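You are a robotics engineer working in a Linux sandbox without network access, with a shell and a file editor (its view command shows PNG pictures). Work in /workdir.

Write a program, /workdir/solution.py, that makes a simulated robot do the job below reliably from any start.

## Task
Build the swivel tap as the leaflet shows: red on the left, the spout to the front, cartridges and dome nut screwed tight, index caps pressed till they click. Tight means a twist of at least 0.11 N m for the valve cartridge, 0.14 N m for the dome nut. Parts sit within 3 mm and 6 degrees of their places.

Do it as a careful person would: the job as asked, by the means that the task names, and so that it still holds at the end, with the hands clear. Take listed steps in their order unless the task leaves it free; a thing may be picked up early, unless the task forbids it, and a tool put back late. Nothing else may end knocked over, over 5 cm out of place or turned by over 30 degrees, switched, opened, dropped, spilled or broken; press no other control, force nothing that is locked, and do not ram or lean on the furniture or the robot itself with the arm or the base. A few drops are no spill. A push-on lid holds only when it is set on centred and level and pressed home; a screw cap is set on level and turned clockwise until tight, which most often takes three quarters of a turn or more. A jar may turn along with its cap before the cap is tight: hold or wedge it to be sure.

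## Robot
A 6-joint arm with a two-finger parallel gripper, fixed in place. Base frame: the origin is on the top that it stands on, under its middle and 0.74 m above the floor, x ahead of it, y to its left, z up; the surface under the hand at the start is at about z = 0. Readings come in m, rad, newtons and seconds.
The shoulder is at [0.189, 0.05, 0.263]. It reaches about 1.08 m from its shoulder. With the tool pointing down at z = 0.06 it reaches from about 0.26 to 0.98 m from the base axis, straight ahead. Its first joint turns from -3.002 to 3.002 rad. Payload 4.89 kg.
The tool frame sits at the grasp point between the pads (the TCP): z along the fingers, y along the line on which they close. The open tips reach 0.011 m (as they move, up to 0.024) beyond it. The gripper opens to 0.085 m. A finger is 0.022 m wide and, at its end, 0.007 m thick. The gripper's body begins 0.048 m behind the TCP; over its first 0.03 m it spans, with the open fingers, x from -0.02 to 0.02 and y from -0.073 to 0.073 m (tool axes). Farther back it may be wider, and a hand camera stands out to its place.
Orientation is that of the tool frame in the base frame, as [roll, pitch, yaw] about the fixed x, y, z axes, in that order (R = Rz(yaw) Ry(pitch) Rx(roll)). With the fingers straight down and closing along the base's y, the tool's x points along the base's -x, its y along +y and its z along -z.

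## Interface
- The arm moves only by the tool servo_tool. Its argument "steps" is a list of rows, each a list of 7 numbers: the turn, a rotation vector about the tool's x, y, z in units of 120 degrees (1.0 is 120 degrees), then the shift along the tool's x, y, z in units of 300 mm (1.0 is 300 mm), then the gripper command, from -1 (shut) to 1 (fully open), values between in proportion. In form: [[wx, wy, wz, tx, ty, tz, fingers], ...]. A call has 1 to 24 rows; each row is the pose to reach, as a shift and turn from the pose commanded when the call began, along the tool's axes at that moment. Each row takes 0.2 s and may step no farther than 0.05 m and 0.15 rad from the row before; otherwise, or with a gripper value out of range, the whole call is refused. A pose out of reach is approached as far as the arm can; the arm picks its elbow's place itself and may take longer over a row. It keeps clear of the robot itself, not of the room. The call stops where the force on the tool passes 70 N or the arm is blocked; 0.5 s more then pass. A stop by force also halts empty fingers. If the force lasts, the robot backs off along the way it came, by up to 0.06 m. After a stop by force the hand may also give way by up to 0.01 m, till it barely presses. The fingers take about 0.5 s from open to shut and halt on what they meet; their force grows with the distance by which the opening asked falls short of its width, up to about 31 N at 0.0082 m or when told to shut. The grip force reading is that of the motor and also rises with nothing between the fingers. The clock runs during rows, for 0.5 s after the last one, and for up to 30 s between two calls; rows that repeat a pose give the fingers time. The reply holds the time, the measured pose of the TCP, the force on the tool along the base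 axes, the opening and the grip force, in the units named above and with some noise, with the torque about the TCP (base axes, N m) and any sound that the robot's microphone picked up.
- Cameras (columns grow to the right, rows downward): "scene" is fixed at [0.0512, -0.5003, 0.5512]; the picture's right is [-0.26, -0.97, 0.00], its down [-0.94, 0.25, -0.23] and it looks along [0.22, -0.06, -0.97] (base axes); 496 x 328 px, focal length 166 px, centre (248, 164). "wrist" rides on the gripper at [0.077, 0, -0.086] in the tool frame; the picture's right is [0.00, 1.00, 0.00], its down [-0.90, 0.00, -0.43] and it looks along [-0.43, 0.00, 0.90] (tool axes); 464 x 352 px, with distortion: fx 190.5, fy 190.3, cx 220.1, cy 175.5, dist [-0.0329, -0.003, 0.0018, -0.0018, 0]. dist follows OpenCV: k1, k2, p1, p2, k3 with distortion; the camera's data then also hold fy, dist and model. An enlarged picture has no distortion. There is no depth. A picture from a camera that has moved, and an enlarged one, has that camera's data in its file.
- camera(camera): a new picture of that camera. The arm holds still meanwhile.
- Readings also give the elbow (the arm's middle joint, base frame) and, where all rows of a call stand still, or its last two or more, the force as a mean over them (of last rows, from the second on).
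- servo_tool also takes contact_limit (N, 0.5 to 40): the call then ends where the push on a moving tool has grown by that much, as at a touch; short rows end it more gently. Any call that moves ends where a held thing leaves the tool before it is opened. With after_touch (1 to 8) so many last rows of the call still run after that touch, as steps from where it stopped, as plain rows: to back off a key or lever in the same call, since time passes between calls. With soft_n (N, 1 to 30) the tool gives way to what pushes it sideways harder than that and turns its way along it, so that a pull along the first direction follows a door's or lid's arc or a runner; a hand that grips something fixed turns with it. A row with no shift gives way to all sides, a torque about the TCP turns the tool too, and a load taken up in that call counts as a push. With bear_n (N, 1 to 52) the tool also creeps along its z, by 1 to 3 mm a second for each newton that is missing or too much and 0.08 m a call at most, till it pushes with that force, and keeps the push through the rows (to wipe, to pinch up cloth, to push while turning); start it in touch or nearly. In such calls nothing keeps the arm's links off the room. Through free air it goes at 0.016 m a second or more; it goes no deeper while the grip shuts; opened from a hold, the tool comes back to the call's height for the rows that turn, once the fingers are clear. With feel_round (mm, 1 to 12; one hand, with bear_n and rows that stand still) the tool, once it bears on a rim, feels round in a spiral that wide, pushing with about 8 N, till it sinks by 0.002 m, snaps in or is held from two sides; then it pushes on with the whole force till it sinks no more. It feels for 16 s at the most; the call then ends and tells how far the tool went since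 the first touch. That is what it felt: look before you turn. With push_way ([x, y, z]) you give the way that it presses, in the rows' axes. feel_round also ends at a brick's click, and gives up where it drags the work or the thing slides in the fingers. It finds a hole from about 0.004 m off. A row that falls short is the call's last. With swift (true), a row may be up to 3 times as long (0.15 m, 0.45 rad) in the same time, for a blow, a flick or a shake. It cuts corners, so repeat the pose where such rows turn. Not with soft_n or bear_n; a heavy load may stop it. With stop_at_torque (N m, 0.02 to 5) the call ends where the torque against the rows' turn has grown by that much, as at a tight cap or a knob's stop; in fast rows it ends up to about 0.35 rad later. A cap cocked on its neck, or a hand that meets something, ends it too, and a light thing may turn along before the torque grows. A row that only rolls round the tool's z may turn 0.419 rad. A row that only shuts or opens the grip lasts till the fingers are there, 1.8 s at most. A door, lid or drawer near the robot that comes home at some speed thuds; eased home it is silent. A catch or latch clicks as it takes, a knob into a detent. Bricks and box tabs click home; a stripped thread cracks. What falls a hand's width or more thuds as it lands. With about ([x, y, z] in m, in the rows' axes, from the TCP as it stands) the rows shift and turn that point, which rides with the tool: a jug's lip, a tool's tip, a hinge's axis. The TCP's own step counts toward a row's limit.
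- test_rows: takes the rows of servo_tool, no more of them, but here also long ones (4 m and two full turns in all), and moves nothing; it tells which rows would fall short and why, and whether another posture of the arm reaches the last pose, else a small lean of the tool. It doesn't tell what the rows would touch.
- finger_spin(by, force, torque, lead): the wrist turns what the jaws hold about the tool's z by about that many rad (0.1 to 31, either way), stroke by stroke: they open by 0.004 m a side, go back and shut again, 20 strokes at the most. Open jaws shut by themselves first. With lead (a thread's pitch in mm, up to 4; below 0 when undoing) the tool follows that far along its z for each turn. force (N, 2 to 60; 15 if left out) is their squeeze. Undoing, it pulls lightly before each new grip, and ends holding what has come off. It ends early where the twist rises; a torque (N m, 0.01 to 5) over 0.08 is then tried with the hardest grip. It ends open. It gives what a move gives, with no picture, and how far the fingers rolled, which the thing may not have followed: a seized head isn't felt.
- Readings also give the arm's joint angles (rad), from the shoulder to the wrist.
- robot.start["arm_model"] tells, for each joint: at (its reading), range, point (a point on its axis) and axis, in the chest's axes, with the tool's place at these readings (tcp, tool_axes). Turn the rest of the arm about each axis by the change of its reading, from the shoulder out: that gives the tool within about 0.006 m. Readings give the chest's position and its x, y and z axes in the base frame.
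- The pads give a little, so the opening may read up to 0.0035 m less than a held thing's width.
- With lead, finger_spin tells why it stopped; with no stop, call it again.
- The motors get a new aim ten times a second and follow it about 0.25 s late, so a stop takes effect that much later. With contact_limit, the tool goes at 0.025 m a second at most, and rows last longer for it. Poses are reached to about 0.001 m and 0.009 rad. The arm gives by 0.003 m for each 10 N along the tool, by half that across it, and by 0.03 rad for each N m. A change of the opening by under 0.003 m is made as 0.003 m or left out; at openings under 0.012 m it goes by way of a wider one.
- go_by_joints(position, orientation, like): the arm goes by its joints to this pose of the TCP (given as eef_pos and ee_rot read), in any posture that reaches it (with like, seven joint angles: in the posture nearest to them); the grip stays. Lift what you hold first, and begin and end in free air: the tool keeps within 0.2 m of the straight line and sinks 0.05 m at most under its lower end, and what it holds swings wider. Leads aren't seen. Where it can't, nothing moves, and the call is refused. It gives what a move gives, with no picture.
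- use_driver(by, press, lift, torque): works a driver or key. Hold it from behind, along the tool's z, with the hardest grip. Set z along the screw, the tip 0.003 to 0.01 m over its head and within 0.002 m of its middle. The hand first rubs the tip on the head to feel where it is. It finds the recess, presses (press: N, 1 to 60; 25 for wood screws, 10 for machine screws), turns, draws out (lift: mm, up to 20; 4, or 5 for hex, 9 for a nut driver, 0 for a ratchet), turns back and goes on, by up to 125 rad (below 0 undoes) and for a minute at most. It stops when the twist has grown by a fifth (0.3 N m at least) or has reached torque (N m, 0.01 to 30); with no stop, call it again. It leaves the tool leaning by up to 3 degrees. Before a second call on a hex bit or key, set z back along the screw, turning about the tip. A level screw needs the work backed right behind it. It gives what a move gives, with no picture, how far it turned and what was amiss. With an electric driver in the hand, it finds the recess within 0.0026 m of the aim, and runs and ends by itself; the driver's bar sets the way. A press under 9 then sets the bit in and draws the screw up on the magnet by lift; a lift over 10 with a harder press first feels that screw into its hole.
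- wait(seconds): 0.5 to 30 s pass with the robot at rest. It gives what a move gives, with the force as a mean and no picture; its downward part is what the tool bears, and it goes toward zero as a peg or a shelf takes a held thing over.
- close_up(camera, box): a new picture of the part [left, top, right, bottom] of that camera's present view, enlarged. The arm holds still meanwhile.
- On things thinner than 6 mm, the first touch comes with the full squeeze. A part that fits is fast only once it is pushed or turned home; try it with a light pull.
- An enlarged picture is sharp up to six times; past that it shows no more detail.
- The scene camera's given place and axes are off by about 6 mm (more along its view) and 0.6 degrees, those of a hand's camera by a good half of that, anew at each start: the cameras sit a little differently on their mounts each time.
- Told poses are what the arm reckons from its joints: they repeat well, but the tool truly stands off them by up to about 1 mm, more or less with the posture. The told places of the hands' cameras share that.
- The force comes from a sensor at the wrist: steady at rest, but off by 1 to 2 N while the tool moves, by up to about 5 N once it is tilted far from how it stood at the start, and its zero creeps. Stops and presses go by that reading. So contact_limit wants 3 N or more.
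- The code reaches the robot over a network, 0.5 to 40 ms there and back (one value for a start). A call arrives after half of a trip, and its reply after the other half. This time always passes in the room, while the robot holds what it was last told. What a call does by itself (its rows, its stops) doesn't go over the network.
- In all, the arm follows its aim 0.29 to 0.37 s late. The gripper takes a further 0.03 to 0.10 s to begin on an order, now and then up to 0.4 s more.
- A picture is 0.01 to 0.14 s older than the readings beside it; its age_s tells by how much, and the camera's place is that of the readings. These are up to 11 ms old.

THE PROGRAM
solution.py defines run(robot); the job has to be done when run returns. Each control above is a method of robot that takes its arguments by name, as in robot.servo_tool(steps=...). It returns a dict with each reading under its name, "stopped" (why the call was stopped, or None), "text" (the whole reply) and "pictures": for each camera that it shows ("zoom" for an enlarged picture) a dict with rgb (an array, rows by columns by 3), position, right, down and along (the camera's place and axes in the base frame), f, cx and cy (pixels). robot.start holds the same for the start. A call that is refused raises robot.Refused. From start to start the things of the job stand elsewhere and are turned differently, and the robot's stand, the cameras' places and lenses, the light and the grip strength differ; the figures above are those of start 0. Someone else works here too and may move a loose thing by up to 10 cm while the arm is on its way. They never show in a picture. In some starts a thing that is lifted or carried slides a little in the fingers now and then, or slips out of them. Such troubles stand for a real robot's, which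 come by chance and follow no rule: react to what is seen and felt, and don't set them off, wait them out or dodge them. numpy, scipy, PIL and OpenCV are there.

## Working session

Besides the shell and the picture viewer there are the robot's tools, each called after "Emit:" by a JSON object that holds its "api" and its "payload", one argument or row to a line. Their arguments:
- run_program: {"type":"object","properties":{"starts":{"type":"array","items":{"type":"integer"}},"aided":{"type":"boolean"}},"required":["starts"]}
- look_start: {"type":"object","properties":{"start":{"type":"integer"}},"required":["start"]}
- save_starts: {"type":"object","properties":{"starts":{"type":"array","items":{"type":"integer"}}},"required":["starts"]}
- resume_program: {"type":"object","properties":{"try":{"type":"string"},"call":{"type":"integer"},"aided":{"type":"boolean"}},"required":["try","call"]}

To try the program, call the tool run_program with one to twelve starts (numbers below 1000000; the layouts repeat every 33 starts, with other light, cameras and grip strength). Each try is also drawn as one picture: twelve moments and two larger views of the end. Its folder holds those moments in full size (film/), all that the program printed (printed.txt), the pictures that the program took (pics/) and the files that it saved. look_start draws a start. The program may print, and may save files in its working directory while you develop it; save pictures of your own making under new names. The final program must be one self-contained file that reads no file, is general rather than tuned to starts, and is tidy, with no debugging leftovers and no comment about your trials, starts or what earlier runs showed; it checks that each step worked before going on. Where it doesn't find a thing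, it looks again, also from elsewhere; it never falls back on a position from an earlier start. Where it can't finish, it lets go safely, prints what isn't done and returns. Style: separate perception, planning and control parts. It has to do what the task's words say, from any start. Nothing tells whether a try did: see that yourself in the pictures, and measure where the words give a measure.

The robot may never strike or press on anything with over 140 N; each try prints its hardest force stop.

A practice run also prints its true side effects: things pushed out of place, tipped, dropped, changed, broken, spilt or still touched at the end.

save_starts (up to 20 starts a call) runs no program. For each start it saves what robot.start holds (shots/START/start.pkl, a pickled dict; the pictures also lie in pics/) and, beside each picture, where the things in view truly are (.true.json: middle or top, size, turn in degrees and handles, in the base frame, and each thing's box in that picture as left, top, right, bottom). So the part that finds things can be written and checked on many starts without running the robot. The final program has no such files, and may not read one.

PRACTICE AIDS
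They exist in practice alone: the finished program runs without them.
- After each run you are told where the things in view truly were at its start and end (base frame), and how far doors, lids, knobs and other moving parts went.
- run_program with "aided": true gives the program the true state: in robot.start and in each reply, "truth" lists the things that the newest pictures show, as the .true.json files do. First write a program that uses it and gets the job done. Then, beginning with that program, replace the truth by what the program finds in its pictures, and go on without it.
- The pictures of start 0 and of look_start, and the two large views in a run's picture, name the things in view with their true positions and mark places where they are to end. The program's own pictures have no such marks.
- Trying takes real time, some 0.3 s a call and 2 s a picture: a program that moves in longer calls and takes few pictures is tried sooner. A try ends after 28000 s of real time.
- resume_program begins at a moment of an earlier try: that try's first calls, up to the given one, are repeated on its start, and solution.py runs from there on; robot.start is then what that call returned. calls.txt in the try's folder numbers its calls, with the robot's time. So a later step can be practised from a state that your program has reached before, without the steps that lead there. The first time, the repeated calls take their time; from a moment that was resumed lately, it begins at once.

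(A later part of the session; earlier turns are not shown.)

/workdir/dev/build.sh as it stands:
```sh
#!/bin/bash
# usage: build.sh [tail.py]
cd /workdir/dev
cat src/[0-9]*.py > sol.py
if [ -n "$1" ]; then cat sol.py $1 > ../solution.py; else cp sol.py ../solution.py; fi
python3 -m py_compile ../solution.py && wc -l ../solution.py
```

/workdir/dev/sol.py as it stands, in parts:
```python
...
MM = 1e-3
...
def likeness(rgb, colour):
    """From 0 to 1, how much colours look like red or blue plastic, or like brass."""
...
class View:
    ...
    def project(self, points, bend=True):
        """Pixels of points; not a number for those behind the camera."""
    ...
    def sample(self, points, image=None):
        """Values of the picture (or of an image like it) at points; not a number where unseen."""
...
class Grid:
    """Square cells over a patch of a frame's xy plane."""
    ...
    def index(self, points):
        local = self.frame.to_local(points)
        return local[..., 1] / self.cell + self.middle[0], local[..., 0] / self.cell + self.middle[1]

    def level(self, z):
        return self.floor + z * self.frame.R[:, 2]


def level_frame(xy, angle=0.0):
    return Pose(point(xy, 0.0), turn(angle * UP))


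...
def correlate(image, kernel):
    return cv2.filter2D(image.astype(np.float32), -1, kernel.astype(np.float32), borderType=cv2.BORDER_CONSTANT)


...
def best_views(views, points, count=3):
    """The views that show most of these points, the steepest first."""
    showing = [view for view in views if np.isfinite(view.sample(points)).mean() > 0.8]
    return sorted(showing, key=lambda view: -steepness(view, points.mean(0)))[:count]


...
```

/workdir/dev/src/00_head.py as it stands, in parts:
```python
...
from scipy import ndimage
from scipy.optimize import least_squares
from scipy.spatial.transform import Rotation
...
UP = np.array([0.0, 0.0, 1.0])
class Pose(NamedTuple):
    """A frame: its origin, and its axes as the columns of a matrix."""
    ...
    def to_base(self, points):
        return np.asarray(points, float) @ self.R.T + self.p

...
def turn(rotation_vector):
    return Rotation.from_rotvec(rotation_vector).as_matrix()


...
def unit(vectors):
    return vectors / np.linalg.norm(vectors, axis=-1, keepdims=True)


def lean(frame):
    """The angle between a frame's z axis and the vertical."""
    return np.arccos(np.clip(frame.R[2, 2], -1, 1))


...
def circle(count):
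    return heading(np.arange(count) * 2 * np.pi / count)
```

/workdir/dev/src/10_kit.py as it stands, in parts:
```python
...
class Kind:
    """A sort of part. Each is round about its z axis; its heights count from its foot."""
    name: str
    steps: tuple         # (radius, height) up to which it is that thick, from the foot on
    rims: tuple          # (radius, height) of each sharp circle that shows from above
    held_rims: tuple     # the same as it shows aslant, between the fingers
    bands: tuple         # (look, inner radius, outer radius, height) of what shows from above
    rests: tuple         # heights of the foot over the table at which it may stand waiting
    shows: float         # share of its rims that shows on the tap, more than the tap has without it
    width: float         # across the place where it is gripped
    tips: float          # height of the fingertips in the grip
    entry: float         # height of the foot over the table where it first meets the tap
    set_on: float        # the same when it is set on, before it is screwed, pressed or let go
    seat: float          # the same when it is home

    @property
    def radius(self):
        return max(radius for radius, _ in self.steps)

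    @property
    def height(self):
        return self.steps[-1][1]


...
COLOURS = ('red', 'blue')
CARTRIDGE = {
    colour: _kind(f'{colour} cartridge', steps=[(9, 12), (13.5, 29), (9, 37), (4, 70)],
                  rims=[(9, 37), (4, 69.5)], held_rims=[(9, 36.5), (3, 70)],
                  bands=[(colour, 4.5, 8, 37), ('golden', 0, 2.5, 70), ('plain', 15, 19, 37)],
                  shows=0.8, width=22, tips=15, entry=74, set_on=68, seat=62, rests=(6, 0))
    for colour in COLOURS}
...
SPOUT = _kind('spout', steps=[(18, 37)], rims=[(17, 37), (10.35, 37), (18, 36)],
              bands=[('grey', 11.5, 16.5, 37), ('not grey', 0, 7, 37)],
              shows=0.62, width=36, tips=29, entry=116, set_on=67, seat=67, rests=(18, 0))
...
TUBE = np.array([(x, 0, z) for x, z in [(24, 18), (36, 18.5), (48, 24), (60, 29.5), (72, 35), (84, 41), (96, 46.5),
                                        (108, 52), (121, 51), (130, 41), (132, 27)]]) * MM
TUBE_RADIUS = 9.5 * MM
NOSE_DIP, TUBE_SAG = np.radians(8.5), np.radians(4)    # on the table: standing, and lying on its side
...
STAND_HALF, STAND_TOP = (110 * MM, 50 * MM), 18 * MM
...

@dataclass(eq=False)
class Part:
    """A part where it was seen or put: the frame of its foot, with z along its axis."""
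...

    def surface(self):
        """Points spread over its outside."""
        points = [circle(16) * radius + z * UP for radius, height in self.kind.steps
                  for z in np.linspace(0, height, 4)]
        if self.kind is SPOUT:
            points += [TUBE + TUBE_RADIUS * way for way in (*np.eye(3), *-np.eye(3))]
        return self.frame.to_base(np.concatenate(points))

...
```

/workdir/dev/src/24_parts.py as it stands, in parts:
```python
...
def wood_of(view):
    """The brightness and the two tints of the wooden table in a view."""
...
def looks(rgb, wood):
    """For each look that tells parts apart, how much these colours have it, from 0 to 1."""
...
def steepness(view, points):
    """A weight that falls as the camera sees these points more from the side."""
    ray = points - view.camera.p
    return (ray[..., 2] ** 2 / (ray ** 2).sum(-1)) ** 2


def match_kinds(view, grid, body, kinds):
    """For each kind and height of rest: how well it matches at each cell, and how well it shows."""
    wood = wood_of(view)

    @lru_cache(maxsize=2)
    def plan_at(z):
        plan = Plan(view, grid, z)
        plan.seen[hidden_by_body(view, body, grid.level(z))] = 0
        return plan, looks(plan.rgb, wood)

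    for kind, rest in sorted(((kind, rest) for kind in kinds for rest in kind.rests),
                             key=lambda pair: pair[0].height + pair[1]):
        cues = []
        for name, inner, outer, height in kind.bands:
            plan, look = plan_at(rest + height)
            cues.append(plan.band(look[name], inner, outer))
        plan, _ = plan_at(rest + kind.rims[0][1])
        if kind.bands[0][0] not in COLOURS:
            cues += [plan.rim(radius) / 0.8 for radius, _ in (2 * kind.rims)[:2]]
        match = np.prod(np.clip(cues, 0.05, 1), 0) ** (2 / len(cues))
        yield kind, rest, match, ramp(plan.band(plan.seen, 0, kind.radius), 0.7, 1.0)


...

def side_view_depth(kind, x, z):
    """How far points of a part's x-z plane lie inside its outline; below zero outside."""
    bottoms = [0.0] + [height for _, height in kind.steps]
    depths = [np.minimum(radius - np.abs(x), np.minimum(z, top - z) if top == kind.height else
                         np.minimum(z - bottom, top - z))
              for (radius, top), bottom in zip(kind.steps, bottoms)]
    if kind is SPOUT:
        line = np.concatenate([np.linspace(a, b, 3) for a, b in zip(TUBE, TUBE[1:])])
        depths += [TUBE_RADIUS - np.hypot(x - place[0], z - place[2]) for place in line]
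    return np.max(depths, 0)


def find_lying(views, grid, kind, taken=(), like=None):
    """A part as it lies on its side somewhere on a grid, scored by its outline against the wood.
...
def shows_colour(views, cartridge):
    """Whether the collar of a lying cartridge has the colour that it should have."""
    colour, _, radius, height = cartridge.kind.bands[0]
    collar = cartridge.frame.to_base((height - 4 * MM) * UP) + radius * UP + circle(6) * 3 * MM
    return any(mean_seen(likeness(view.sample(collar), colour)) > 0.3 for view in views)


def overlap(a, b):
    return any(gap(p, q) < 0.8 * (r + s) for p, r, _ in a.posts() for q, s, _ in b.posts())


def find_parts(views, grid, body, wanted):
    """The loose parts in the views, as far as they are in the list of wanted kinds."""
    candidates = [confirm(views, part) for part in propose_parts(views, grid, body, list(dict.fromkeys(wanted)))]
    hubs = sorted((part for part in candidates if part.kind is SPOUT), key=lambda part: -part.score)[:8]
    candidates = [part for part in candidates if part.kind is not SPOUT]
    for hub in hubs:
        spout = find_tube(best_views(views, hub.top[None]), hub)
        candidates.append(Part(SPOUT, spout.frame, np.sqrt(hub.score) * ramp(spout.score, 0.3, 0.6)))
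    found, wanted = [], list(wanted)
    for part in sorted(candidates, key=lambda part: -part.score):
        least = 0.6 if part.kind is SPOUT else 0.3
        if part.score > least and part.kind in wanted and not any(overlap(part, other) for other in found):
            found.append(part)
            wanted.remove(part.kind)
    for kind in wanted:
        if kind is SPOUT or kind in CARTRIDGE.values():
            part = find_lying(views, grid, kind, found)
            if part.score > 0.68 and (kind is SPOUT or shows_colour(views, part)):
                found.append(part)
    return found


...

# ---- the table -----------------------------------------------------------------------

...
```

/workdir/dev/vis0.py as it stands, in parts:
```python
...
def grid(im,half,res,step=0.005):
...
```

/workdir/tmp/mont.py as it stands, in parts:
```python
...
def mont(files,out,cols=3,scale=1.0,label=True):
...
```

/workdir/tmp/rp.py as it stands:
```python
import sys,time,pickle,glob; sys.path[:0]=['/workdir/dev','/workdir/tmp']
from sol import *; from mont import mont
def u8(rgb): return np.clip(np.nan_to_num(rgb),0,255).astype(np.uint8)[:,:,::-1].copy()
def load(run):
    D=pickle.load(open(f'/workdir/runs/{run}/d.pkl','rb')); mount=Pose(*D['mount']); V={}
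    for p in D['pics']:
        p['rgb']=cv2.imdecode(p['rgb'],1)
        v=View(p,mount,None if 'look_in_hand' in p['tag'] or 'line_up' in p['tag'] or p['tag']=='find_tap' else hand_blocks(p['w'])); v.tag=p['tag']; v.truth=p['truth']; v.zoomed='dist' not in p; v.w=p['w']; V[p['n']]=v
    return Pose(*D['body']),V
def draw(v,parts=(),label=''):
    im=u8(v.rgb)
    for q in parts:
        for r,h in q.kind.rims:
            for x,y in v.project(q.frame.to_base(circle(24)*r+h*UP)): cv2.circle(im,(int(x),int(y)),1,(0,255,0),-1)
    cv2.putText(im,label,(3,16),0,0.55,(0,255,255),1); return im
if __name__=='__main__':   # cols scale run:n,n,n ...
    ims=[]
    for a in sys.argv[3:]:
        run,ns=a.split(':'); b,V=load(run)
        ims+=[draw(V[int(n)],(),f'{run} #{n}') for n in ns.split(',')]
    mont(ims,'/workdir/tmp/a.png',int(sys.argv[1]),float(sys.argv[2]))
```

Emit:
{"api": "run_program", "payload": {
  "starts": [1,5,7,9,12,16,17],
  "aided": true
}}

```text
start 1: the program ran to its end; ended at 225 s after 176 calls; force stops 0; side effects: none; picture: runs/025_start1/film.png
truly, at the start (base frame, m): base ring middle [0.366, 0.0, 0.005], turned 94.0 degrees; valve shroud middle [0.683, 0.019, 0.015], turned 44.0 degrees; fluted handle middle [0.651, -0.279, 0.012], turned -154.0 degrees; base ring middle [0.569, -0.311, 0.005], turned 130.0 degrees; valve shroud middle [0.481, -0.319, 0.015], turned -100.0 degrees; fluted handle middle [0.743, -0.289, 0.012], turned 139.0 degrees; bearing ring middle [0.775, 0.023, 0.005], turned -28.0 degrees; swivel spout middle [0.213, -0.238, 0.048], turned -155.0 degrees; valve cartridge middle [0.32, -0.287, 0.041], turned -175.0 degrees; index cap middle [0.55, -0.223, 0.006], turned -136.0 degrees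; valve cartridge middle [0.375, -0.282, 0.041], turned -175.0 degrees; index cap middle [0.423, -0.201, 0.006], turned 87.0 degrees; dome nut middle [0.355, -0.129, 0.01], turned -21.0 degrees
truly, at the end (base frame, m): base ring middle [0.366, 0.0, 0.005], turned 94.0 degrees; valve shroud middle [0.683, 0.019, 0.015], turned 44.0 degrees; fluted handle middle [0.651, -0.279, 0.012], turned -154.0 degrees; base ring middle [0.569, -0.311, 0.005], turned 130.0 degrees; valve shroud middle [0.481, -0.319, 0.015], turned -100.0 degrees; fluted handle middle [0.743, -0.289, 0.012], turned 139.0 degrees; bearing ring middle [0.775, 0.023, 0.005], turned -28.0 degrees; dome nut middle [0.355, -0.129, 0.01], turned -21.0 degrees; sealant cartridge middle [1.1, -0.518, 0.14], turned -176.0 degrees

start 5: the program ran to its end; ended at 268 s after 175 calls; force stops 0; side effects: none; picture: runs/025_start5/film.png
truly, at the start (base frame, m): base ring middle [0.113, 0.356, 0.005], turned 105.0 degrees; valve shroud middle [0.137, 0.67, 0.015], turned 118.0 degrees; fluted handle middle [0.432, 0.811, 0.012], turned -98.0 degrees; base ring middle [0.355, 0.792, 0.005], turned -119.0 degrees; valve shroud middle [0.404, 0.509, 0.015], turned 26.0 degrees; fluted handle middle [0.343, 0.684, 0.012], turned 37.0 degrees; bearing ring middle [0.162, 0.81, 0.005], turned 152.0 degrees; swivel spout middle [0.364, 0.155, 0.048], turned -37.0 degrees; valve cartridge middle [0.359, 0.272, 0.041], turned -58.0 degrees; index cap middle [0.338, 0.527, 0.006], turned -71.0 degrees; valve cartridge middle [0.33, 0.318, 0.041], turned -58.0 degrees; index cap middle [0.338, 0.453, 0.006], turned -82.0 degrees; dome nut middle [0.181, 0.373, 0.01], turned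 -126.0 degrees; peg stand middle [0.37, 0.255, 0.027], turned -58.0 degrees; leaflet middle [0.588, 0.545, 0.133], turned -91.0 degrees
truly, at the end (base frame, m): base ring middle [0.113, 0.356, 0.005], turned 105.0 degrees; valve shroud middle [0.137, 0.67, 0.015], turned 118.0 degrees; fluted handle middle [0.432, 0.811, 0.012], turned -98.0 degrees; base ring middle [0.355, 0.792, 0.005], turned -119.0 degrees; valve shroud middle [0.404, 0.509, 0.015], turned 26.0 degrees; fluted handle middle [0.343, 0.684, 0.012], turned 37.0 degrees; bearing ring middle [0.162, 0.81, 0.005], turned 152.0 degrees; swivel spout middle [0.314, 0.188, 0.026], turned 135.0 degrees; valve cartridge middle [0.322, 0.243, 0.028], turned -40.0 degrees; index cap middle [0.338, 0.527, 0.006], turned -71.0 degrees; valve cartridge middle [0.295, 0.281, 0.028], turned -45.0 degrees; index cap middle [0.338, 0.453, 0.006], turned -82.0 degrees; dome nut middle [0.181, 0.373, 0.01], turned -126.0 degrees; peg stand middle [0.37, 0.255, 0.027], turned -58.0 degrees; leaflet middle [0.588, 0.545, 0.133], turned -91.0 degrees; masking tape roll middle [0.608, 0.03, 0.012], turned -90.0 degrees
Traceback (most recent call last):
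  File "solution.py", line 2031, in run
    job.look_at(c,0.26,r)
    ~~~~~~~~~~~^^^^^^^^^^
  File "solution.py", line 1622, in look_at
    self.go(self.planner.viewpoints(self.arm.aim, place, distance))
    ~~~~~~~^^^^^^^^^^^^^^^^^^^^^^^^^^^^^^^^^^^^^^^^^^^^^^^^^^^^^^^^
  File "solution.py", line 1974, in g
    try: out=f(self,*a,**k)
             ~^^^^^^^^^^^^^
  File "solution.py", line 1589, in go
    raise Trouble('there is no way to get there')
<run_path>.Trouble: there is no way to get there

start 7: the program ran to its end; ended at 266 s after 175 calls; force stops 0; side effects: none; picture: runs/025_start7/film.png
truly, at the start (base frame, m): base ring middle [0.608, -0.051, 0.005], turned -52.0 degrees; valve shroud middle [0.482, -0.374, 0.015], turned -101.0 degrees; fluted handle middle [0.682, 0.031, 0.012], turned 69.0 degrees; base ring middle [0.728, -0.298, 0.005], turned -115.0 degrees; valve shroud middle [0.45, 0.04, 0.015], turned -27.0 degrees; fluted handle middle [0.915, -0.234, 0.012], turned -62.0 degrees; bearing ring middle [0.824, -0.028, 0.005], turned 88.0 degrees; swivel spout middle [0.196, -0.265, 0.048], turned -164.0 degrees; valve cartridge middle [0.293, -0.331, 0.041], turned 175.0 degrees; index cap middle [0.569, -0.301, 0.006], turned -117.0 degrees; valve cartridge middle [0.348, -0.335, 0.041], turned 175.0 degrees; index cap middle [0.602, -0.252, 0.006], turned -141.0 degrees; dome nut middle [0.388, -0.149, 0.01], turned -111.0 degrees
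truly, at the end (base frame, m): base ring middle [0.608, -0.051, 0.005], turned -52.0 degrees; valve shroud middle [0.482, -0.374, 0.015], turned -101.0 degrees; fluted handle middle [0.682, 0.031, 0.012], turned 69.0 degrees; base ring middle [0.728, -0.298, 0.005], turned -115.0 degrees; valve shroud middle [0.45, 0.04, 0.015], turned -27.0 degrees; fluted handle middle [0.915, -0.234, 0.012], turned -62.0 degrees; bearing ring middle [0.824, -0.028, 0.005], turned 88.0 degrees; swivel spout middle [0.241, -0.246, 0.024], turned 102.0 degrees; valve cartridge middle [0.269, -0.33, 0.029], turned -179.0 degrees; index cap middle [0.569, -0.301, 0.006], turned -117.0 degrees; valve cartridge middle [0.349, -0.287, 0.028], turned 168.0 degrees; index cap middle [0.602, -0.252, 0.006], turned -141.0 degrees; dome nut middle [0.388, -0.149, 0.01], turned -111.0 degrees; leaflet middle [0.467, -0.522, 0.133], turned -178.0 degrees; peg stand middle [0.273, -0.33, 0.027], turned 176.0 degrees; masking tape roll middle [0.08, -0.558, 0.012], turned -180.0 degrees
Traceback (most recent call last):
  File "solution.py", line 2031, in run
    job.look_at(c,0.26,r)
    ~~~~~~~~~~~^^^^^^^^^^
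  File "solution.py", line 1622, in look_at
    self.go(self.planner.viewpoints(self.arm.aim, place, distance))
    ~~~~~~~^^^^^^^^^^^^^^^^^^^^^^^^^^^^^^^^^^^^^^^^^^^^^^^^^^^^^^^^
  File "solution.py", line 1974, in g
    try: out=f(self,*a,**k)
             ~^^^^^^^^^^^^^
  File "solution.py", line 1589, in go
    raise Trouble('there is no way to get there')
<run_path>.Trouble: there is no way to get there

start 9: the program ran to its end; ended at 259 s after 164 calls; force stops 1, the hardest at 128 N; side effects: none; picture: runs/025_start9/film.png
truly, at the start (base frame, m): base ring middle [0.379, 0.052, 0.005], turned -89.0 degrees; valve shroud middle [0.719, -0.254, 0.015], turned 105.0 degrees; fluted handle middle [0.909, -0.139, 0.012], turned 105.0 degrees; base ring middle [0.721, 0.05, 0.005], turned 51.0 degrees; valve shroud middle [0.608, -0.165, 0.015], turned -65.0 degrees; fluted handle middle [0.565, -0.272, 0.012], turned 170.0 degrees; bearing ring middle [0.646, -0.262, 0.005], turned 33.0 degrees; swivel spout middle [0.23, -0.192, 0.048], turned -157.0 degrees; valve cartridge middle [0.334, -0.244, 0.041], turned -177.0 degrees; index cap middle [0.514, -0.185, 0.006], turned 56.0 degrees; valve cartridge middle [0.389, -0.242, 0.041], turned -177.0 degrees; index cap middle [0.496, -0.234, 0.006], turned 152.0 degrees; dome nut middle [0.38, -0.048, 0.01], turned 166.0 degrees; leaflet middle [0.614, -0.431, 0.133], turned -178.0 degrees; peg stand middle [0.314, -0.245, 0.027], turned -177.0 degrees
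truly, at the end (base frame, m): base ring middle [0.379, 0.052, 0.005], turned -89.0 degrees; valve shroud middle [0.719, -0.254, 0.015], turned 105.0 degrees; fluted handle middle [0.909, -0.139, 0.012], turned 105.0 degrees; base ring middle [0.721, 0.05, 0.005], turned 51.0 degrees; valve shroud middle [0.608, -0.165, 0.015], turned -65.0 degrees; fluted handle middle [0.565, -0.272, 0.012], turned 170.0 degrees; bearing ring middle [0.646, -0.262, 0.005], turned 33.0 degrees; swivel spout middle [0.275, -0.177, 0.024], turned 115.0 degrees; valve cartridge middle [0.335, -0.245, 0.041], turned 167.0 degrees; valve cartridge middle [0.445, -0.243, 0.02], turned -13.0 degrees; dome nut middle [0.38, -0.048, 0.01], turned 166.0 degrees; sealant cartridge middle [1.1, -0.468, 0.14], turned -176.0 degrees; leaflet middle [0.614, -0.431, 0.133], turned -178.0 degrees
Traceback (most recent call last):
  File "solution.py", line 2034, in run
    if job.arm.can_reach(pose): job.arm.travel(pose); job.camera.close(c,r)
                                ~~~~~~~~~~~~~~^^^^^^
  File "solution.py", line 1389, in travel
    raise Trouble(f'a free move ended early: {stopped}')
<run_path>.Trouble: a free move ended early: stopped in row 7: the force on the tool passed its limit at 128 N (the readings are from after the stop); the commanded pose is now the measured one

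start 12: the program ran to its end; ended at 270 s after 184 calls; force stops 0; side effects: none; picture: runs/025_start12/film.png
truly, at the start (base frame, m): base ring middle [0.417, -0.117, 0.005], turned -117.0 degrees; valve shroud middle [0.596, -0.031, 0.015], turned -20.0 degrees; fluted handle middle [0.777, -0.375, 0.012], turned 135.0 degrees; base ring middle [0.844, -0.172, 0.005], turned -105.0 degrees; valve shroud middle [0.515, -0.427, 0.015], turned -125.0 degrees; fluted handle middle [0.369, -0.237, 0.012], turned -90.0 degrees; bearing ring middle [0.719, -0.224, 0.005], turned -164.0 degrees; swivel spout middle [0.157, -0.369, 0.048], turned -155.0 degrees; valve cartridge middle [0.263, -0.418, 0.041], turned -175.0 degrees; index cap middle [0.549, -0.345, 0.006], turned -99.0 degrees; valve cartridge middle [0.318, -0.413, 0.041], turned -175.0 degrees; index cap middle [0.395, -0.322, 0.006], turned 163.0 degrees; dome nut middle [0.281, -0.256, 0.01], turned 137.0 degrees; leaflet middle [0.55, -0.596, 0.133], turned -180.0 degrees; peg stand middle [0.243, -0.42, 0.027], turned -175.0 degrees
truly, at the end (base frame, m): base ring middle [0.417, -0.117, 0.005], turned -117.0 degrees; valve shroud middle [0.596, -0.031, 0.015], turned -20.0 degrees; fluted handle middle [0.777, -0.375, 0.012], turned 135.0 degrees; base ring middle [0.844, -0.172, 0.005], turned -105.0 degrees; valve shroud middle [0.515, -0.427, 0.015], turned -125.0 degrees; fluted handle middle [0.369, -0.237, 0.012], turned -90.0 degrees; bearing ring middle [0.719, -0.224, 0.005], turned -164.0 degrees; swivel spout middle [0.051, -0.44, 0.015], turned 152.0 degrees; valve cartridge middle [0.273, -0.278, 0.011], turned -139.0 degrees; index cap middle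 [0.549, -0.345, 0.006], turned -99.0 degrees; valve cartridge middle [0.411, -0.325, 0.01], turned -141.0 degrees; index cap middle [0.419, -0.302, 0.006], turned 150.0 degrees; dome nut middle [0.282, -0.255, 0.01], turned 137.0 degrees; sealant cartridge middle [1.05, -0.618, 0.14], turned -176.0 degrees; leaflet middle [0.55, -0.596, 0.133], turned -180.0 degrees

start 16: the program ran to its end; ended at 244 s after 167 calls; force stops 0; side effects: none; picture: runs/025_start16/film.png
truly, at the start (base frame, m): base ring middle [0.401, -0.175, 0.005], turned -47.0 degrees; valve shroud middle [0.695, -0.121, 0.015], turned -149.0 degrees; fluted handle middle [0.884, -0.347, 0.012], turned 158.0 degrees; base ring middle [0.73, -0.374, 0.005], turned -55.0 degrees; valve shroud middle [0.533, -0.398, 0.015], turned -99.0 degrees; fluted handle middle [0.6, -0.111, 0.012], turned 11.0 degrees; bearing ring middle [0.796, -0.124, 0.005], turned 56.0 degrees; swivel spout middle [0.199, -0.253, 0.048], turned 166.0 degrees; valve cartridge middle [0.251, -0.358, 0.041], turned 146.0 degrees; index cap middle [0.649, -0.35, 0.006], turned 66.0 degrees; valve cartridge middle [0.296, -0.389, 0.041], turned 146.0 degrees; index cap middle [0.482, -0.343, 0.006], turned 106.0 degrees; dome nut middle [0.433, -0.3, 0.01], turned -162.0 degrees
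truly, at the end (base frame, m): base ring middle [0.73, -0.374, 0.005], turned -55.0 degrees; valve shroud middle [0.533, -0.398, 0.015], turned -99.0 degrees; fluted handle middle [0.6, -0.111, 0.012], turned 11.0 degrees; swivel spout middle [0.199, -0.248, 0.056], turned 166.0 degrees; valve cartridge middle [0.275, -0.393, 0.028], turned -63.0 degrees; index cap middle [0.649, -0.35, 0.006], turned 66.0 degrees; valve cartridge middle [0.296, -0.389, 0.041], turned 147.0 degrees; index cap middle [0.482, -0.343, 0.006], turned 106.0 degrees; dome nut middle [0.433, -0.3, 0.01], turned -162.0 degrees; leaflet middle [0.535, -0.599, 0.133], turned 178.0 degrees; peg stand middle [0.234, -0.347, 0.027], turned 146.0 degrees; masking tape roll middle [0.08, -0.608, 0.012], turned -180.0 degrees
Traceback (most recent call last):
  File "solution.py", line 2031, in run
    job.look_at(c,0.26,r)
    ~~~~~~~~~~~^^^^^^^^^^
  File "solution.py", line 1622, in look_at
    self.go(self.planner.viewpoints(self.arm.aim, place, distance))
    ~~~~~~~^^^^^^^^^^^^^^^^^^^^^^^^^^^^^^^^^^^^^^^^^^^^^^^^^^^^^^^^
  File "solution.py", line 1974, in g
    try: out=f(self,*a,**k)
             ~^^^^^^^^^^^^^
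  File "solution.py", line 1589, in go
    raise Trouble('there is no way to get there')
<run_path>.Trouble: there is no way to get there

start 17: the program ran to its end; ended at 252 s after 165 calls; force stops 0; side effects: none; picture: runs/025_start17/film.png
truly, at the start (base frame, m): base ring middle [0.684, -0.272, 0.005], turned -24.0 degrees; valve shroud middle [0.677, -0.045, 0.015], turned 104.0 degrees; fluted handle middle [0.72, -0.369, 0.012], turned 68.0 degrees; base ring middle [0.53, -0.362, 0.005], turned 121.0 degrees; valve shroud middle [0.442, -0.286, 0.015], turned 4.0 degrees; fluted handle middle [0.831, -0.319, 0.012], turned 122.0 degrees; bearing ring middle [0.941, -0.122, 0.005], turned 133.0 degrees; swivel spout middle [0.212, -0.28, 0.048], turned -162.0 degrees; valve cartridge middle [0.311, -0.342, 0.041], turned 178.0 degrees; index cap middle [0.558, -0.251, 0.006], turned -158.0 degrees; valve cartridge middle [0.366, -0.344, 0.041], turned 178.0 degrees; index cap middle [0.429, -0.197, 0.006], turned 114.0 degrees; dome nut middle [0.35, -0.215, 0.01], turned -81.0 degrees; leaflet middle [0.592, -0.549, 0.133], turned 179.0 degrees; peg stand middle [0.291, -0.341, 0.027], turned 178.0 degrees
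truly, at the end (base frame, m): base ring middle [0.53, -0.362, 0.005], turned 121.0 degrees; valve shroud middle [0.442, -0.286, 0.015], turned 4.0 degrees; swivel spout middle [0.231, -0.265, 0.024], turned 125.0 degrees; valve cartridge middle [0.311, -0.342, 0.041], turned 146.0 degrees; valve cartridge middle [0.401, -0.375, 0.028], turned -56.0 degrees; index cap middle [0.429, -0.197, 0.006], turned 114.0 degrees; dome nut middle [0.35, -0.215, 0.01], turned -81.0 degrees; leaflet middle [0.592, -0.549, 0.133], turned 179.0 degrees; peg stand middle [0.291, -0.342, 0.027], turned 178.0 degrees; masking tape roll middle [0.08, -0.558, 0.012], turned -180.0 degrees
Traceback (most recent call last):
  File "solution.py", line 2031, in run
    job.look_at(c,0.26,r)
    ~~~~~~~~~~~^^^^^^^^^^
  File "solution.py", line 1622, in look_at
    self.go(self.planner.viewpoints(self.arm.aim, place, distance))
    ~~~~~~~^^^^^^^^^^^^^^^^^^^^^^^^^^^^^^^^^^^^^^^^^^^^^^^^^^^^^^^^
  File "solution.py", line 1974, in g
    try: out=f(self,*a,**k)
             ~^^^^^^^^^^^^^
  File "solution.py", line 1589, in go
    raise Trouble('there is no way to get there')
<run_path>.Trouble: there is no way to get there
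```

```bash
cd /workdir; tail -22 runs/025_start9/log.txt | grep '^ *#\|go ' | cut -c1-170; for s in 1 5 7 9 12 16 17; do echo "== $s"; grep -v 'stand\|sealant' runs/025_start$s/drops.txt | cut -c1-70 | paste -sd'|'; done; cd tmp; cat > t41.py <<'E'
from rp import *
ims=[]
for s in (1,5,7,9,12,16,17):
    run=f'025_start{s}'; b,V=load(run); l=open(f'/workdir/runs/{run}/drops.txt').readline(); p=np.array(eval(l[6:])[0])*MM
    last=[n for n in V if V[n].tag=='survey' and V[n].zoomed and n>100]
    v=best_views([V[n] for n in last],p[None],1)[0]; px=v.project(p); h=int(0.17*v.focal[0]/np.linalg.norm(p-v.camera.p))
    im=cv2.copyMakeBorder(u8(v.rgb),400,400,400,400,0)[int(px[1])+400-h:int(px[1])+400+h,int(px[0])+400-h:int(px[0])+400+h]
    im=cv2.resize(im,(380,380),interpolation=cv2.INTER_CUBIC); cv2.putText(im,run,(3,16),0,0.5,(0,255,255),1); ims.append(im)
mont(ims,'a.png',4,0.9)
E
python3 t41.py
```

```text
      #136 235s servo_ 5  [223.9, -256.9, 188.5] F [0.8, -0.1, 0.0] w 85.3 0.2 
      #139 237s servo_ 7  [359.0, -221.2, 188.5] F [0.0, -0.1, -0.7] w 85.3 0.0 
      #142 239s servo_ 7  [351.5, -307.7, 204.4] F [-0.3, 0.7, -0.1] w 85.3 0.1 
    go #142  -> <opt 0.04 [351.6, -307.0, 205.0] > 0.0s
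      #145 241s servo_ 5  [283.8, -324.7, 204.8] F [0.5, -0.1, -1.2] w 85.3 0.1 
      #148 243s servo_ 7  [419.2, -289.3, 204.8] F [-0.7, 0.4, -0.9] w 85.3 0.1 
      #151 245s servo_ 7  [462.1, -304.8, 184.0] F [-0.8, 0.6, -0.6] w 85.3 0.1 
    go #151  -> <opt 0.02 [461.6, -305.0, 184.0] > 0.0s
      #154 247s servo_ 5  [393.9, -323.4, 184.0] F [0.2, 0.9, -0.4] w 85.3 0.1 
      #157 249s servo_ 7  [529.5, -286.5, 184.2] F [-0.2, 0.6, -0.5] w 85.3 0.2 
      #160 255s servo_ 24  [941.8, -424.9, 243.5] F [-0.7, -1.1, -1.1] w 85.3 0.1 
      #161 256s servo_ 4  [963.4, -432.2, 244.3] F [-0.5, -0.6, -0.9] w 85.3 0.1 
    go #161  -> <opt 1.65 [963.5, -431.4, 245.0] > 0.1s
      #164 259s servo_ 7  [940.0, -520.8, 243.9] F [-3.1, 3.4, -1.3] w 77.2 0.0 stopped in row 7: the force on the tool passed its limit at 128 N (the readings are from a
== 1
red cartridge h 107 from [319.6, -287.4, 6.0]|blue cartridge h 104 from [374.3, -282.6, 6.0]|spout h 74 from [239.3, -294.8, 18.0]|swivel spout [0.213, -0.238, 0.048] -155.0 1 # 112|valve cartridge [0.32, -0.287, 0.041] -175.0 0 # 121|valve cartridge [0.375, -0.283, 0.041] -167.0 0 # 130|valve cartridge [0.294, -0.29, 0.029] -177.0 90 # 139|valve cartridge [0.374, -0.282, 0.041] -175.0 0 # 148|swivel spout [0.173, -0.257, 0.023] -47.0 98 # 157
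== 5
red cartridge h 57 from [358.8, 272.1, 6.0]|blue cartridge h 93 from [329.3, 318.7, 6.0]|spout h 48 from [401.2, 204.1, 18.0]|swivel spout [0.314, 0.188, 0.026] 135.0 178 # 151|valve cartridge [0.322, 0.243, 0.028] -40.0 99 # 157|valve cartridge [0.295, 0.281, 0.028] -45.0 99 # 166
== 7
red cartridge h 87 from [293.2, -331.4, 6.0]|blue cartridge h 27 from [347.5, -335.8, 6.0]|spout h 96 from [212.9, -325.2, 18.0]|swivel spout [0.241, -0.246, 0.024] 102.0 90 # 148|valve cartridge [0.269, -0.33, 0.029] -179.0 90 # 157|valve cartridge [0.349, -0.287, 0.028] 168.0 99 # 166
== 9
red cartridge h 51 from [333.7, -245.1, 6.0]|blue cartridge h 45 from [388.6, -242.3, 6.0]|spout h 61 from [253.3, -248.9, 18.0]|swivel spout [0.275, -0.177, 0.024] 115.0 95 # 131|valve cartridge [0.335, -0.245, 0.041] 167.0 0 # 140|valve cartridge [0.445, -0.243, 0.02] -13.0 119 # 149
== 12
red cartridge h 74 from [262.8, -417.6, 6.0]|blue cartridge h 78 from [317.4, -413.0, 6.4]|spout h 102 from [182.8, -424.3, 18.0]|swivel spout [0.051, -0.44, 0.015] 152.0 90 # 146|valve cartridge [0.273, -0.278, 0.011] -139.0 96 # 159|valve cartridge [0.411, -0.325, 0.01] -141.0 99 # 168
== 16
red cartridge h 30 from [250.5, -357.4, 6.0]|the hand met something on its way down to the blue cartridge|blue cartridge h 0 from [295.8, -388.4, 6.0]|spout h 78 from [184.0, -312.0, 18.0]|swivel spout [0.199, -0.248, 0.056] 166.0 19 # 140|valve cartridge [0.275, -0.393, 0.028] -63.0 99 # 149|valve cartridge [0.296, -0.389, 0.041] 147.0 0 # 158
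== 17
red cartridge h 129 from [310.5, -341.8, 6.0]|blue cartridge h 66 from [365.9, -343.6, 6.0]|spout h 105 from [230.4, -339.0, 18.0]|swivel spout [0.231, -0.265, 0.024] 125.0 90 # 141|valve cartridge [0.311, -0.342, 0.041] 146.0 0 # 147|valve cartridge [0.401, -0.375, 0.028] -56.0 99 # 156
```

View /workdir/tmp/a.png

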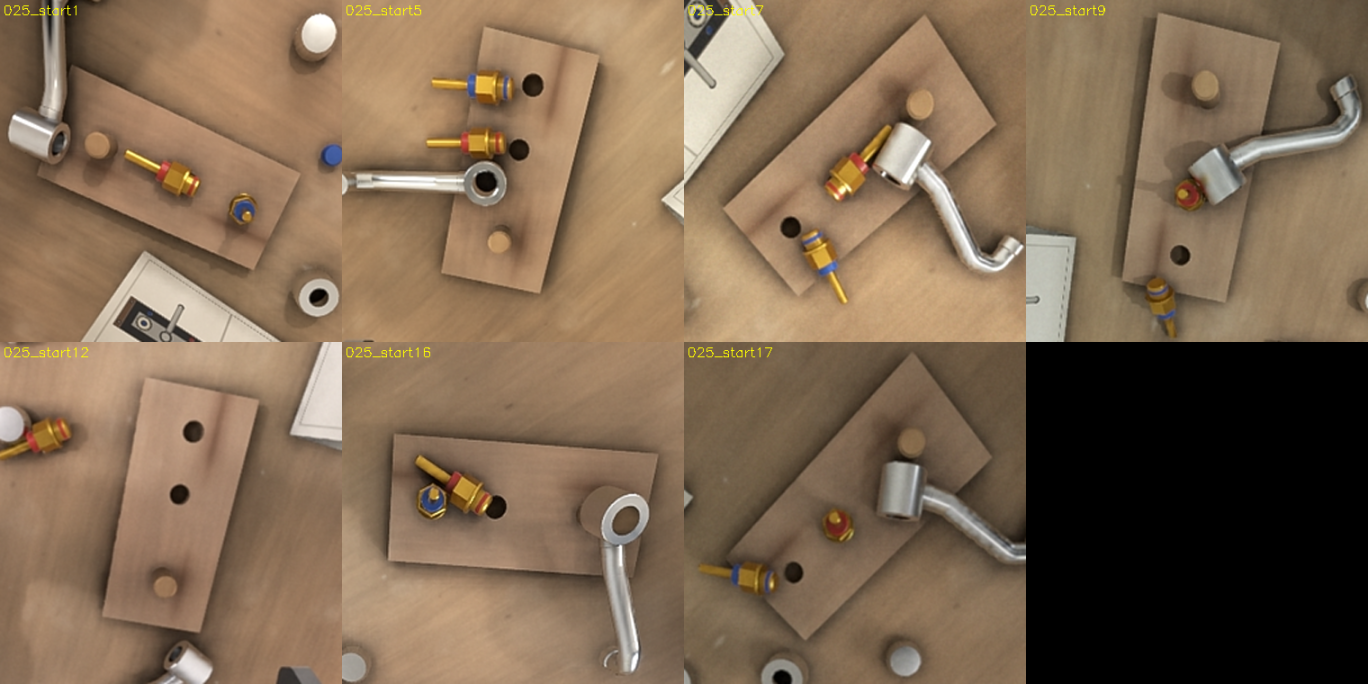

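```bash
cd /workdir/dev/src; cp -r . ../src_021; python3 - <<'E'
p='10_kit.py'; s=open(p).read()
s=s.replace('''@dataclass(eq=False)
class Part:''','''@lru_cache
def solids(kind):
    """The convex pieces that make up a part, each as two rings of points in its frame."""
    ring, bottoms = circle(16), [0.0] + [height for _, height in kind.steps]
    pieces = [(ring * radius + bottom * UP, ring * radius + top * UP)
              for (radius, top), bottom in zip(kind.steps, bottoms)]
    if kind is SPOUT:
        side = np.array([0.0, 1.0, 0.0])
        rings = [place + TUBE_RADIUS * ring @ [side, np.cross(way, side), way]
                 for place, way in zip(TUBE, unit(np.gradient(TUBE, axis=0)))]
        pieces += zip(rings, rings[1:])
    return np.reshape(pieces, (len(pieces), -1, 3))


@dataclass(eq=False)
class Part:''')
s=s.replace('''    def surface(self):''','''    @property
    def middle(self):
        return self.frame.to_base(solids(self.kind).mean((0, 1)))

    def surface(self):''')
open(p,'w').write(s)

p='24_parts.py'; s=open(p).read()
old=s[s.index("def side_view_depth("):s.index("def overlap(")]
s=s.replace(old,'')
s=s.replace("""    for kind in wanted:
        if kind is SPOUT or kind in CARTRIDGE.values():
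            part = find_lying(views, grid, kind, found)
            if part.score > 0.68 and (kind is SPOUT or shows_colour(views, part)):
                found.append(part)
""","")
new='''# ---- fallen parts --------------------------------------------------------------------

def own_look(view, kind):
    """An image of how much a view shows what a cartridge or the spout is made of."""
    look = looks(view.rgb, wood_of(view))
    if kind is SPOUT:
        return (1 - look['wooden']) * (1 - look['golden']) * look['plain']
    own, other = COLOURS if kind is CARTRIDGE[COLOURS[0]] else COLOURS[::-1]
    return np.maximum(likeness(view.rgb, 'brass'), look[own]) * (1 - look[other])


def silhouette(pieces, shape):
    """An image of what convex pieces cover; their points are given as (column, row)."""
    image = np.zeros(shape, np.uint8)
    for pixels in np.clip(np.nan_to_num(pieces), -2000, 2000):
        cv2.fillConvexPoly(image, cv2.convexHull(np.round(16 * pixels).astype(np.int32)), 255, cv2.LINE_AA, 4)
    return image.astype(np.float32) / 255


def fringe(image, width):
    """The band, so many pixels wide, round what an image covers."""
    size = 2 * int(round(width)) + 1
    return cv2.dilate(image, cv2.getStructuringElement(cv2.MORPH_ELLIPSE, (size, size))) - image


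def covered(view, part):
    return silhouette(view.project(part.frame.to_base(solids(part.kind))) - 0.5, view.rgb.shape[:2])


def propose_fallen(views, grid, kind, others, attitudes):
    """For each attitude, the turn and place on a grid where the outline of a part matches best."""
    images = [own_look(view, kind) for view in views]
    for view, image in zip(views, images):
        for other in others:
            image *= 1 - covered(view, other)
    local = solids(kind) - solids(kind).mean((0, 1))
    half = int(np.linalg.norm(local, axis=-1).max() / grid.cell) + 8
    proposals = []
    for attitude, floor in product(attitudes, (0.0, STAND_TOP)):
        places = grid.level(floor - (local @ attitude[2]).min())
        shown = np.array([view.sample(places, image) for view, image in zip(views, images)])
        weights = np.array([steepness(view, places) ** 4 for view in views]) * np.isfinite(shown)
        plan = (np.nan_to_num(shown) * weights).sum(0) / np.maximum(weights.sum(0), 1e-6)
        best = Part(kind, grid.frame, 0.0)
        for angle in np.radians(np.arange(0, 360, 6)):
            R = turn(angle * UP) @ attitude
            inside = silhouette((local @ R.T @ grid.frame.R)[..., :2] / grid.cell + half, (2 * half + 1,) * 2)
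            beside = fringe(inside, 6 * MM / grid.cell)
            match = correlate(plan, inside / inside.sum()) * (1 - correlate(plan, beside / beside.sum())) ** 2
            if match.max() > best.score:
                middle = places.reshape(-1, 3)[match.argmax()]
                best = Part(kind, Pose(middle - R @ solids(kind).mean((0, 1)), R), match.max())
        proposals.append(best)
    return proposals


def fit_outline(views, part, others):
    """A part, shifted and turned till its outline fits in views from several sides."""
    images, known = [], []
    for view in views:
        known.append(view.clear * np.prod([1 - covered(view, other) for other in others], 0))
        images.append(own_look(view, part.kind) * known[-1])
    gains = [image - 0.4 * weight for image, weight in zip(images, known)]
    pivot, reach = part.middle, np.linalg.norm(part.surface() - part.middle, axis=1).max()

    def moved(x):
        R = turn(x[3:] * MM / (0.5 * reach))
        return Part(part.kind, Pose(pivot + x[:3] * MM + R @ (part.frame.p - pivot), R @ part.frame.R))

    def loss(x):
        return -sum(np.vdot(covered(view, moved(x)), gain) for view, gain in zip(views, gains))

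    x = np.zeros(6)
    for step in (6.0, 2.0):
        x = minimize(loss, x, method='Nelder-Mead', options=dict(
            initial_simplex=np.vstack([x, x + step * np.eye(6)]), xatol=0.3, fatol=np.inf, maxfev=300)).x
    fitted, scores = moved(x), []
    for view, image, weight in zip(views, images, known):
        inside = covered(view, fitted)
        beside = fringe(inside, 5 * MM * view.focal[0] / np.linalg.norm(pivot - view.camera.p))
        share_inside, share_beside = (np.vdot(mask, image) / (np.vdot(mask, weight) + 1) for mask in (inside, beside))
        scores.append(share_inside * (1 - share_beside) ** 2)
    return Part(part.kind, fitted.frame, np.mean(scores))


'''
s=s.replace("# ---- the table ---",new+"# ---- the table ---")
open(p,'w').write(s)
p='00_head.py'; s=open(p).read()
s=s.replace("import least_squares","import least_squares, minimize")
open(p,'w').write(s)
E
cd ..; ./build.sh; cd ../tmp; cat > t42.py <<'E'
from rp import *
import re
SIDE={s:turn([0,TUBE_SAG,0])@turn([s*np.pi/2,0,0]) for s in (1,-1)}
def cases():
    for s in (1,5,7,9,12,16,17):
        run=f'025_start{s}'; b,V=load(run)
        for l in open(f'/workdir/runs/{run}/drops.txt'):
            m=re.match(r'(valve cartridge|swivel spout) (\[.*\]) (\S+) (\S+) # (\d+)',l)
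            if not m: continue
            c=np.array(eval(m[2])); tilt=int(m[4]); n=int(m[5])
            if tilt<5: continue
            vs=[V[k] for k in sorted(V) if k>n][:3]
            vs=[v for v in vs if np.linalg.norm(v.project(c)-np.array(v.rgb.shape[1::-1])/2)<80]
            if not vs: continue
            if m[1]=='swivel spout': kind=SPOUT
            else:
                px=vs[0].project(c).astype(int); w=vs[0].rgb[max(px[1]-45,0):px[1]+45,max(px[0]-45,0):px[0]+45]
                kind=CARTRIDGE['red' if likeness(w,'red').sum()>likeness(w,'blue').sum() else 'blue']
            yield run,b,V,kind,c,tilt,vs
def outline(v,p,label=''):
    im=u8(v.rgb); m=(covered(v,p)>0.5).astype(np.uint8); cs,_=cv2.findContours(m,cv2.RETR_LIST,cv2.CHAIN_APPROX_NONE); cv2.drawContours(im,cs,-1,(0,255,0),1)
    cv2.putText(im,label,(3,22),0,0.8,(0,255,255),2); return im
if __name__=='__main__':
    ims=[]
    for run,b,V,kind,c,tilt,vs in cases():
        A=[SIDE[1],SIDE[-1],np.eye(3),turn([np.pi,0,0])] if kind is SPOUT else [turn([np.radians(99),0,0])]
        t=time.time(); P=propose_fallen(vs,Grid(level_frame(c),(0.11,0.11) if kind is SPOUT else (0.05,0.05),1.5*MM),kind,[],A); t1=time.time()-t
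        P.sort(key=lambda p:-p.score)
        t=time.time(); F=[fit_outline(vs,p,[]) for p in P[:3]]; t2=time.time()-t; f=max(F,key=lambda p:p.score)
        cc=f.frame.to_base([0.0615,0,0.0305] if kind is SPOUT else [0,0,0.035])
        print(run[4:],kind.name[:5],len(vs),'coarse',[round(float(p.score),2) for p in P[:4]],'fit',[round(float(p.score),2) for p in F],'err',((cc-c)*1e3).round(1),'tilt',tilt,round(np.degrees(lean(f.frame))),'t %.1f %.1f'%(t1,t2))
        ims.append(outline(vs[-1],f,run[4:]))
    mont(ims,'a.png',5,0.58)
E
python3 t42.py
```

```text
1984 ../solution.py
start1 red c 3 coarse [0.69, 0.61] fit [0.79, 0.79] err [ 0.2 -0.8 -2.9] tilt 90 88 t 0.3 0.5
start1 spout 3 coarse [0.51, 0.49, 0.41, 0.38] fit [0.59, 0.58, 0.22] err [ 1.9 -0.1 -1.7] tilt 98 91 t 2.2 0.6
start5 spout 2 coarse [0.51, 0.49, 0.47, 0.46] fit [0.56, 0.61, 0.61] err [-1.8  0.1  3.1] tilt 178 174 t 2.3 0.6
start5 red c 3 coarse [0.72, 0.69] fit [0.83, 0.82] err [-0.7  1.1 -3.1] tilt 99 98 t 0.3 0.4
start5 blue  3 coarse [0.7, 0.69] fit [0.81, 0.81] err [-0.9  1.  -3.3] tilt 99 98 t 0.3 0.4
start7 spout 3 coarse [0.57, 0.53, 0.46, 0.45] fit [0.66, 0.65, 0.65] err [-1.8 -2.2 -3.3] tilt 90 88 t 2.2 1.0
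start7 red c 3 coarse [0.68, 0.63] fit [0.78, 0.78] err [ 0.9 -0.4 -2. ] tilt 90 86 t 0.2 0.3
start7 blue  3 coarse [0.67, 0.63] fit [0.79, 0.79] err [ 0.3 -0.8 -3.3] tilt 99 96 t 0.2 0.5
start9 spout 3 coarse [0.58, 0.54, 0.45, 0.44] fit [0.66, 0.66, 0.66] err [-1.3 -3.2 -2.5] tilt 95 91 t 2.2 1.0
start9 blue  3 coarse [0.66, 0.61] fit [0.78, 0.78] err [-0.4 -1.5 -5.1] tilt 119 122 t 0.3 0.4
start12 spout 2 coarse [0.63, 0.61, 0.49, 0.48] fit [0.69, 0.68, 0.69] err [-1.9 -1.7 -5.9] tilt 90 88 t 2.2 0.7
start12 red c 3 coarse [0.69, 0.59] fit [0.72, 0.72] err [-0.1  0.7 -2.4] tilt 96 96 t 0.2 0.5
start12 blue  3 coarse [0.63, 0.53] fit [0.73, 0.74] err [-0.1 -0.3 -3.8] tilt 99 98 t 0.2 0.5
start16 spout 3 coarse [0.5, 0.45, 0.36, 0.34] fit [0.66, 0.52, 0.46] err [ 0.2 -1.8 -4.4] tilt 19 21 t 2.0 0.9
start16 red c 3 coarse [0.6, 0.57] fit [0.66, 0.67] err [ 0.5 -0.2 -1.3] tilt 99 95 t 0.2 0.6
start17 spout 2 coarse [0.58, 0.56, 0.47, 0.46] fit [0.67, 0.67, 0.67] err [-2.9 -1.9 -3.9] tilt 90 89 t 2.0 0.4
start17 blue  3 coarse [0.69, 0.68] fit [0.79, 0.79] err [-0.7  0.1 -3.4] tilt 99 98 t 0.2 0.3
```

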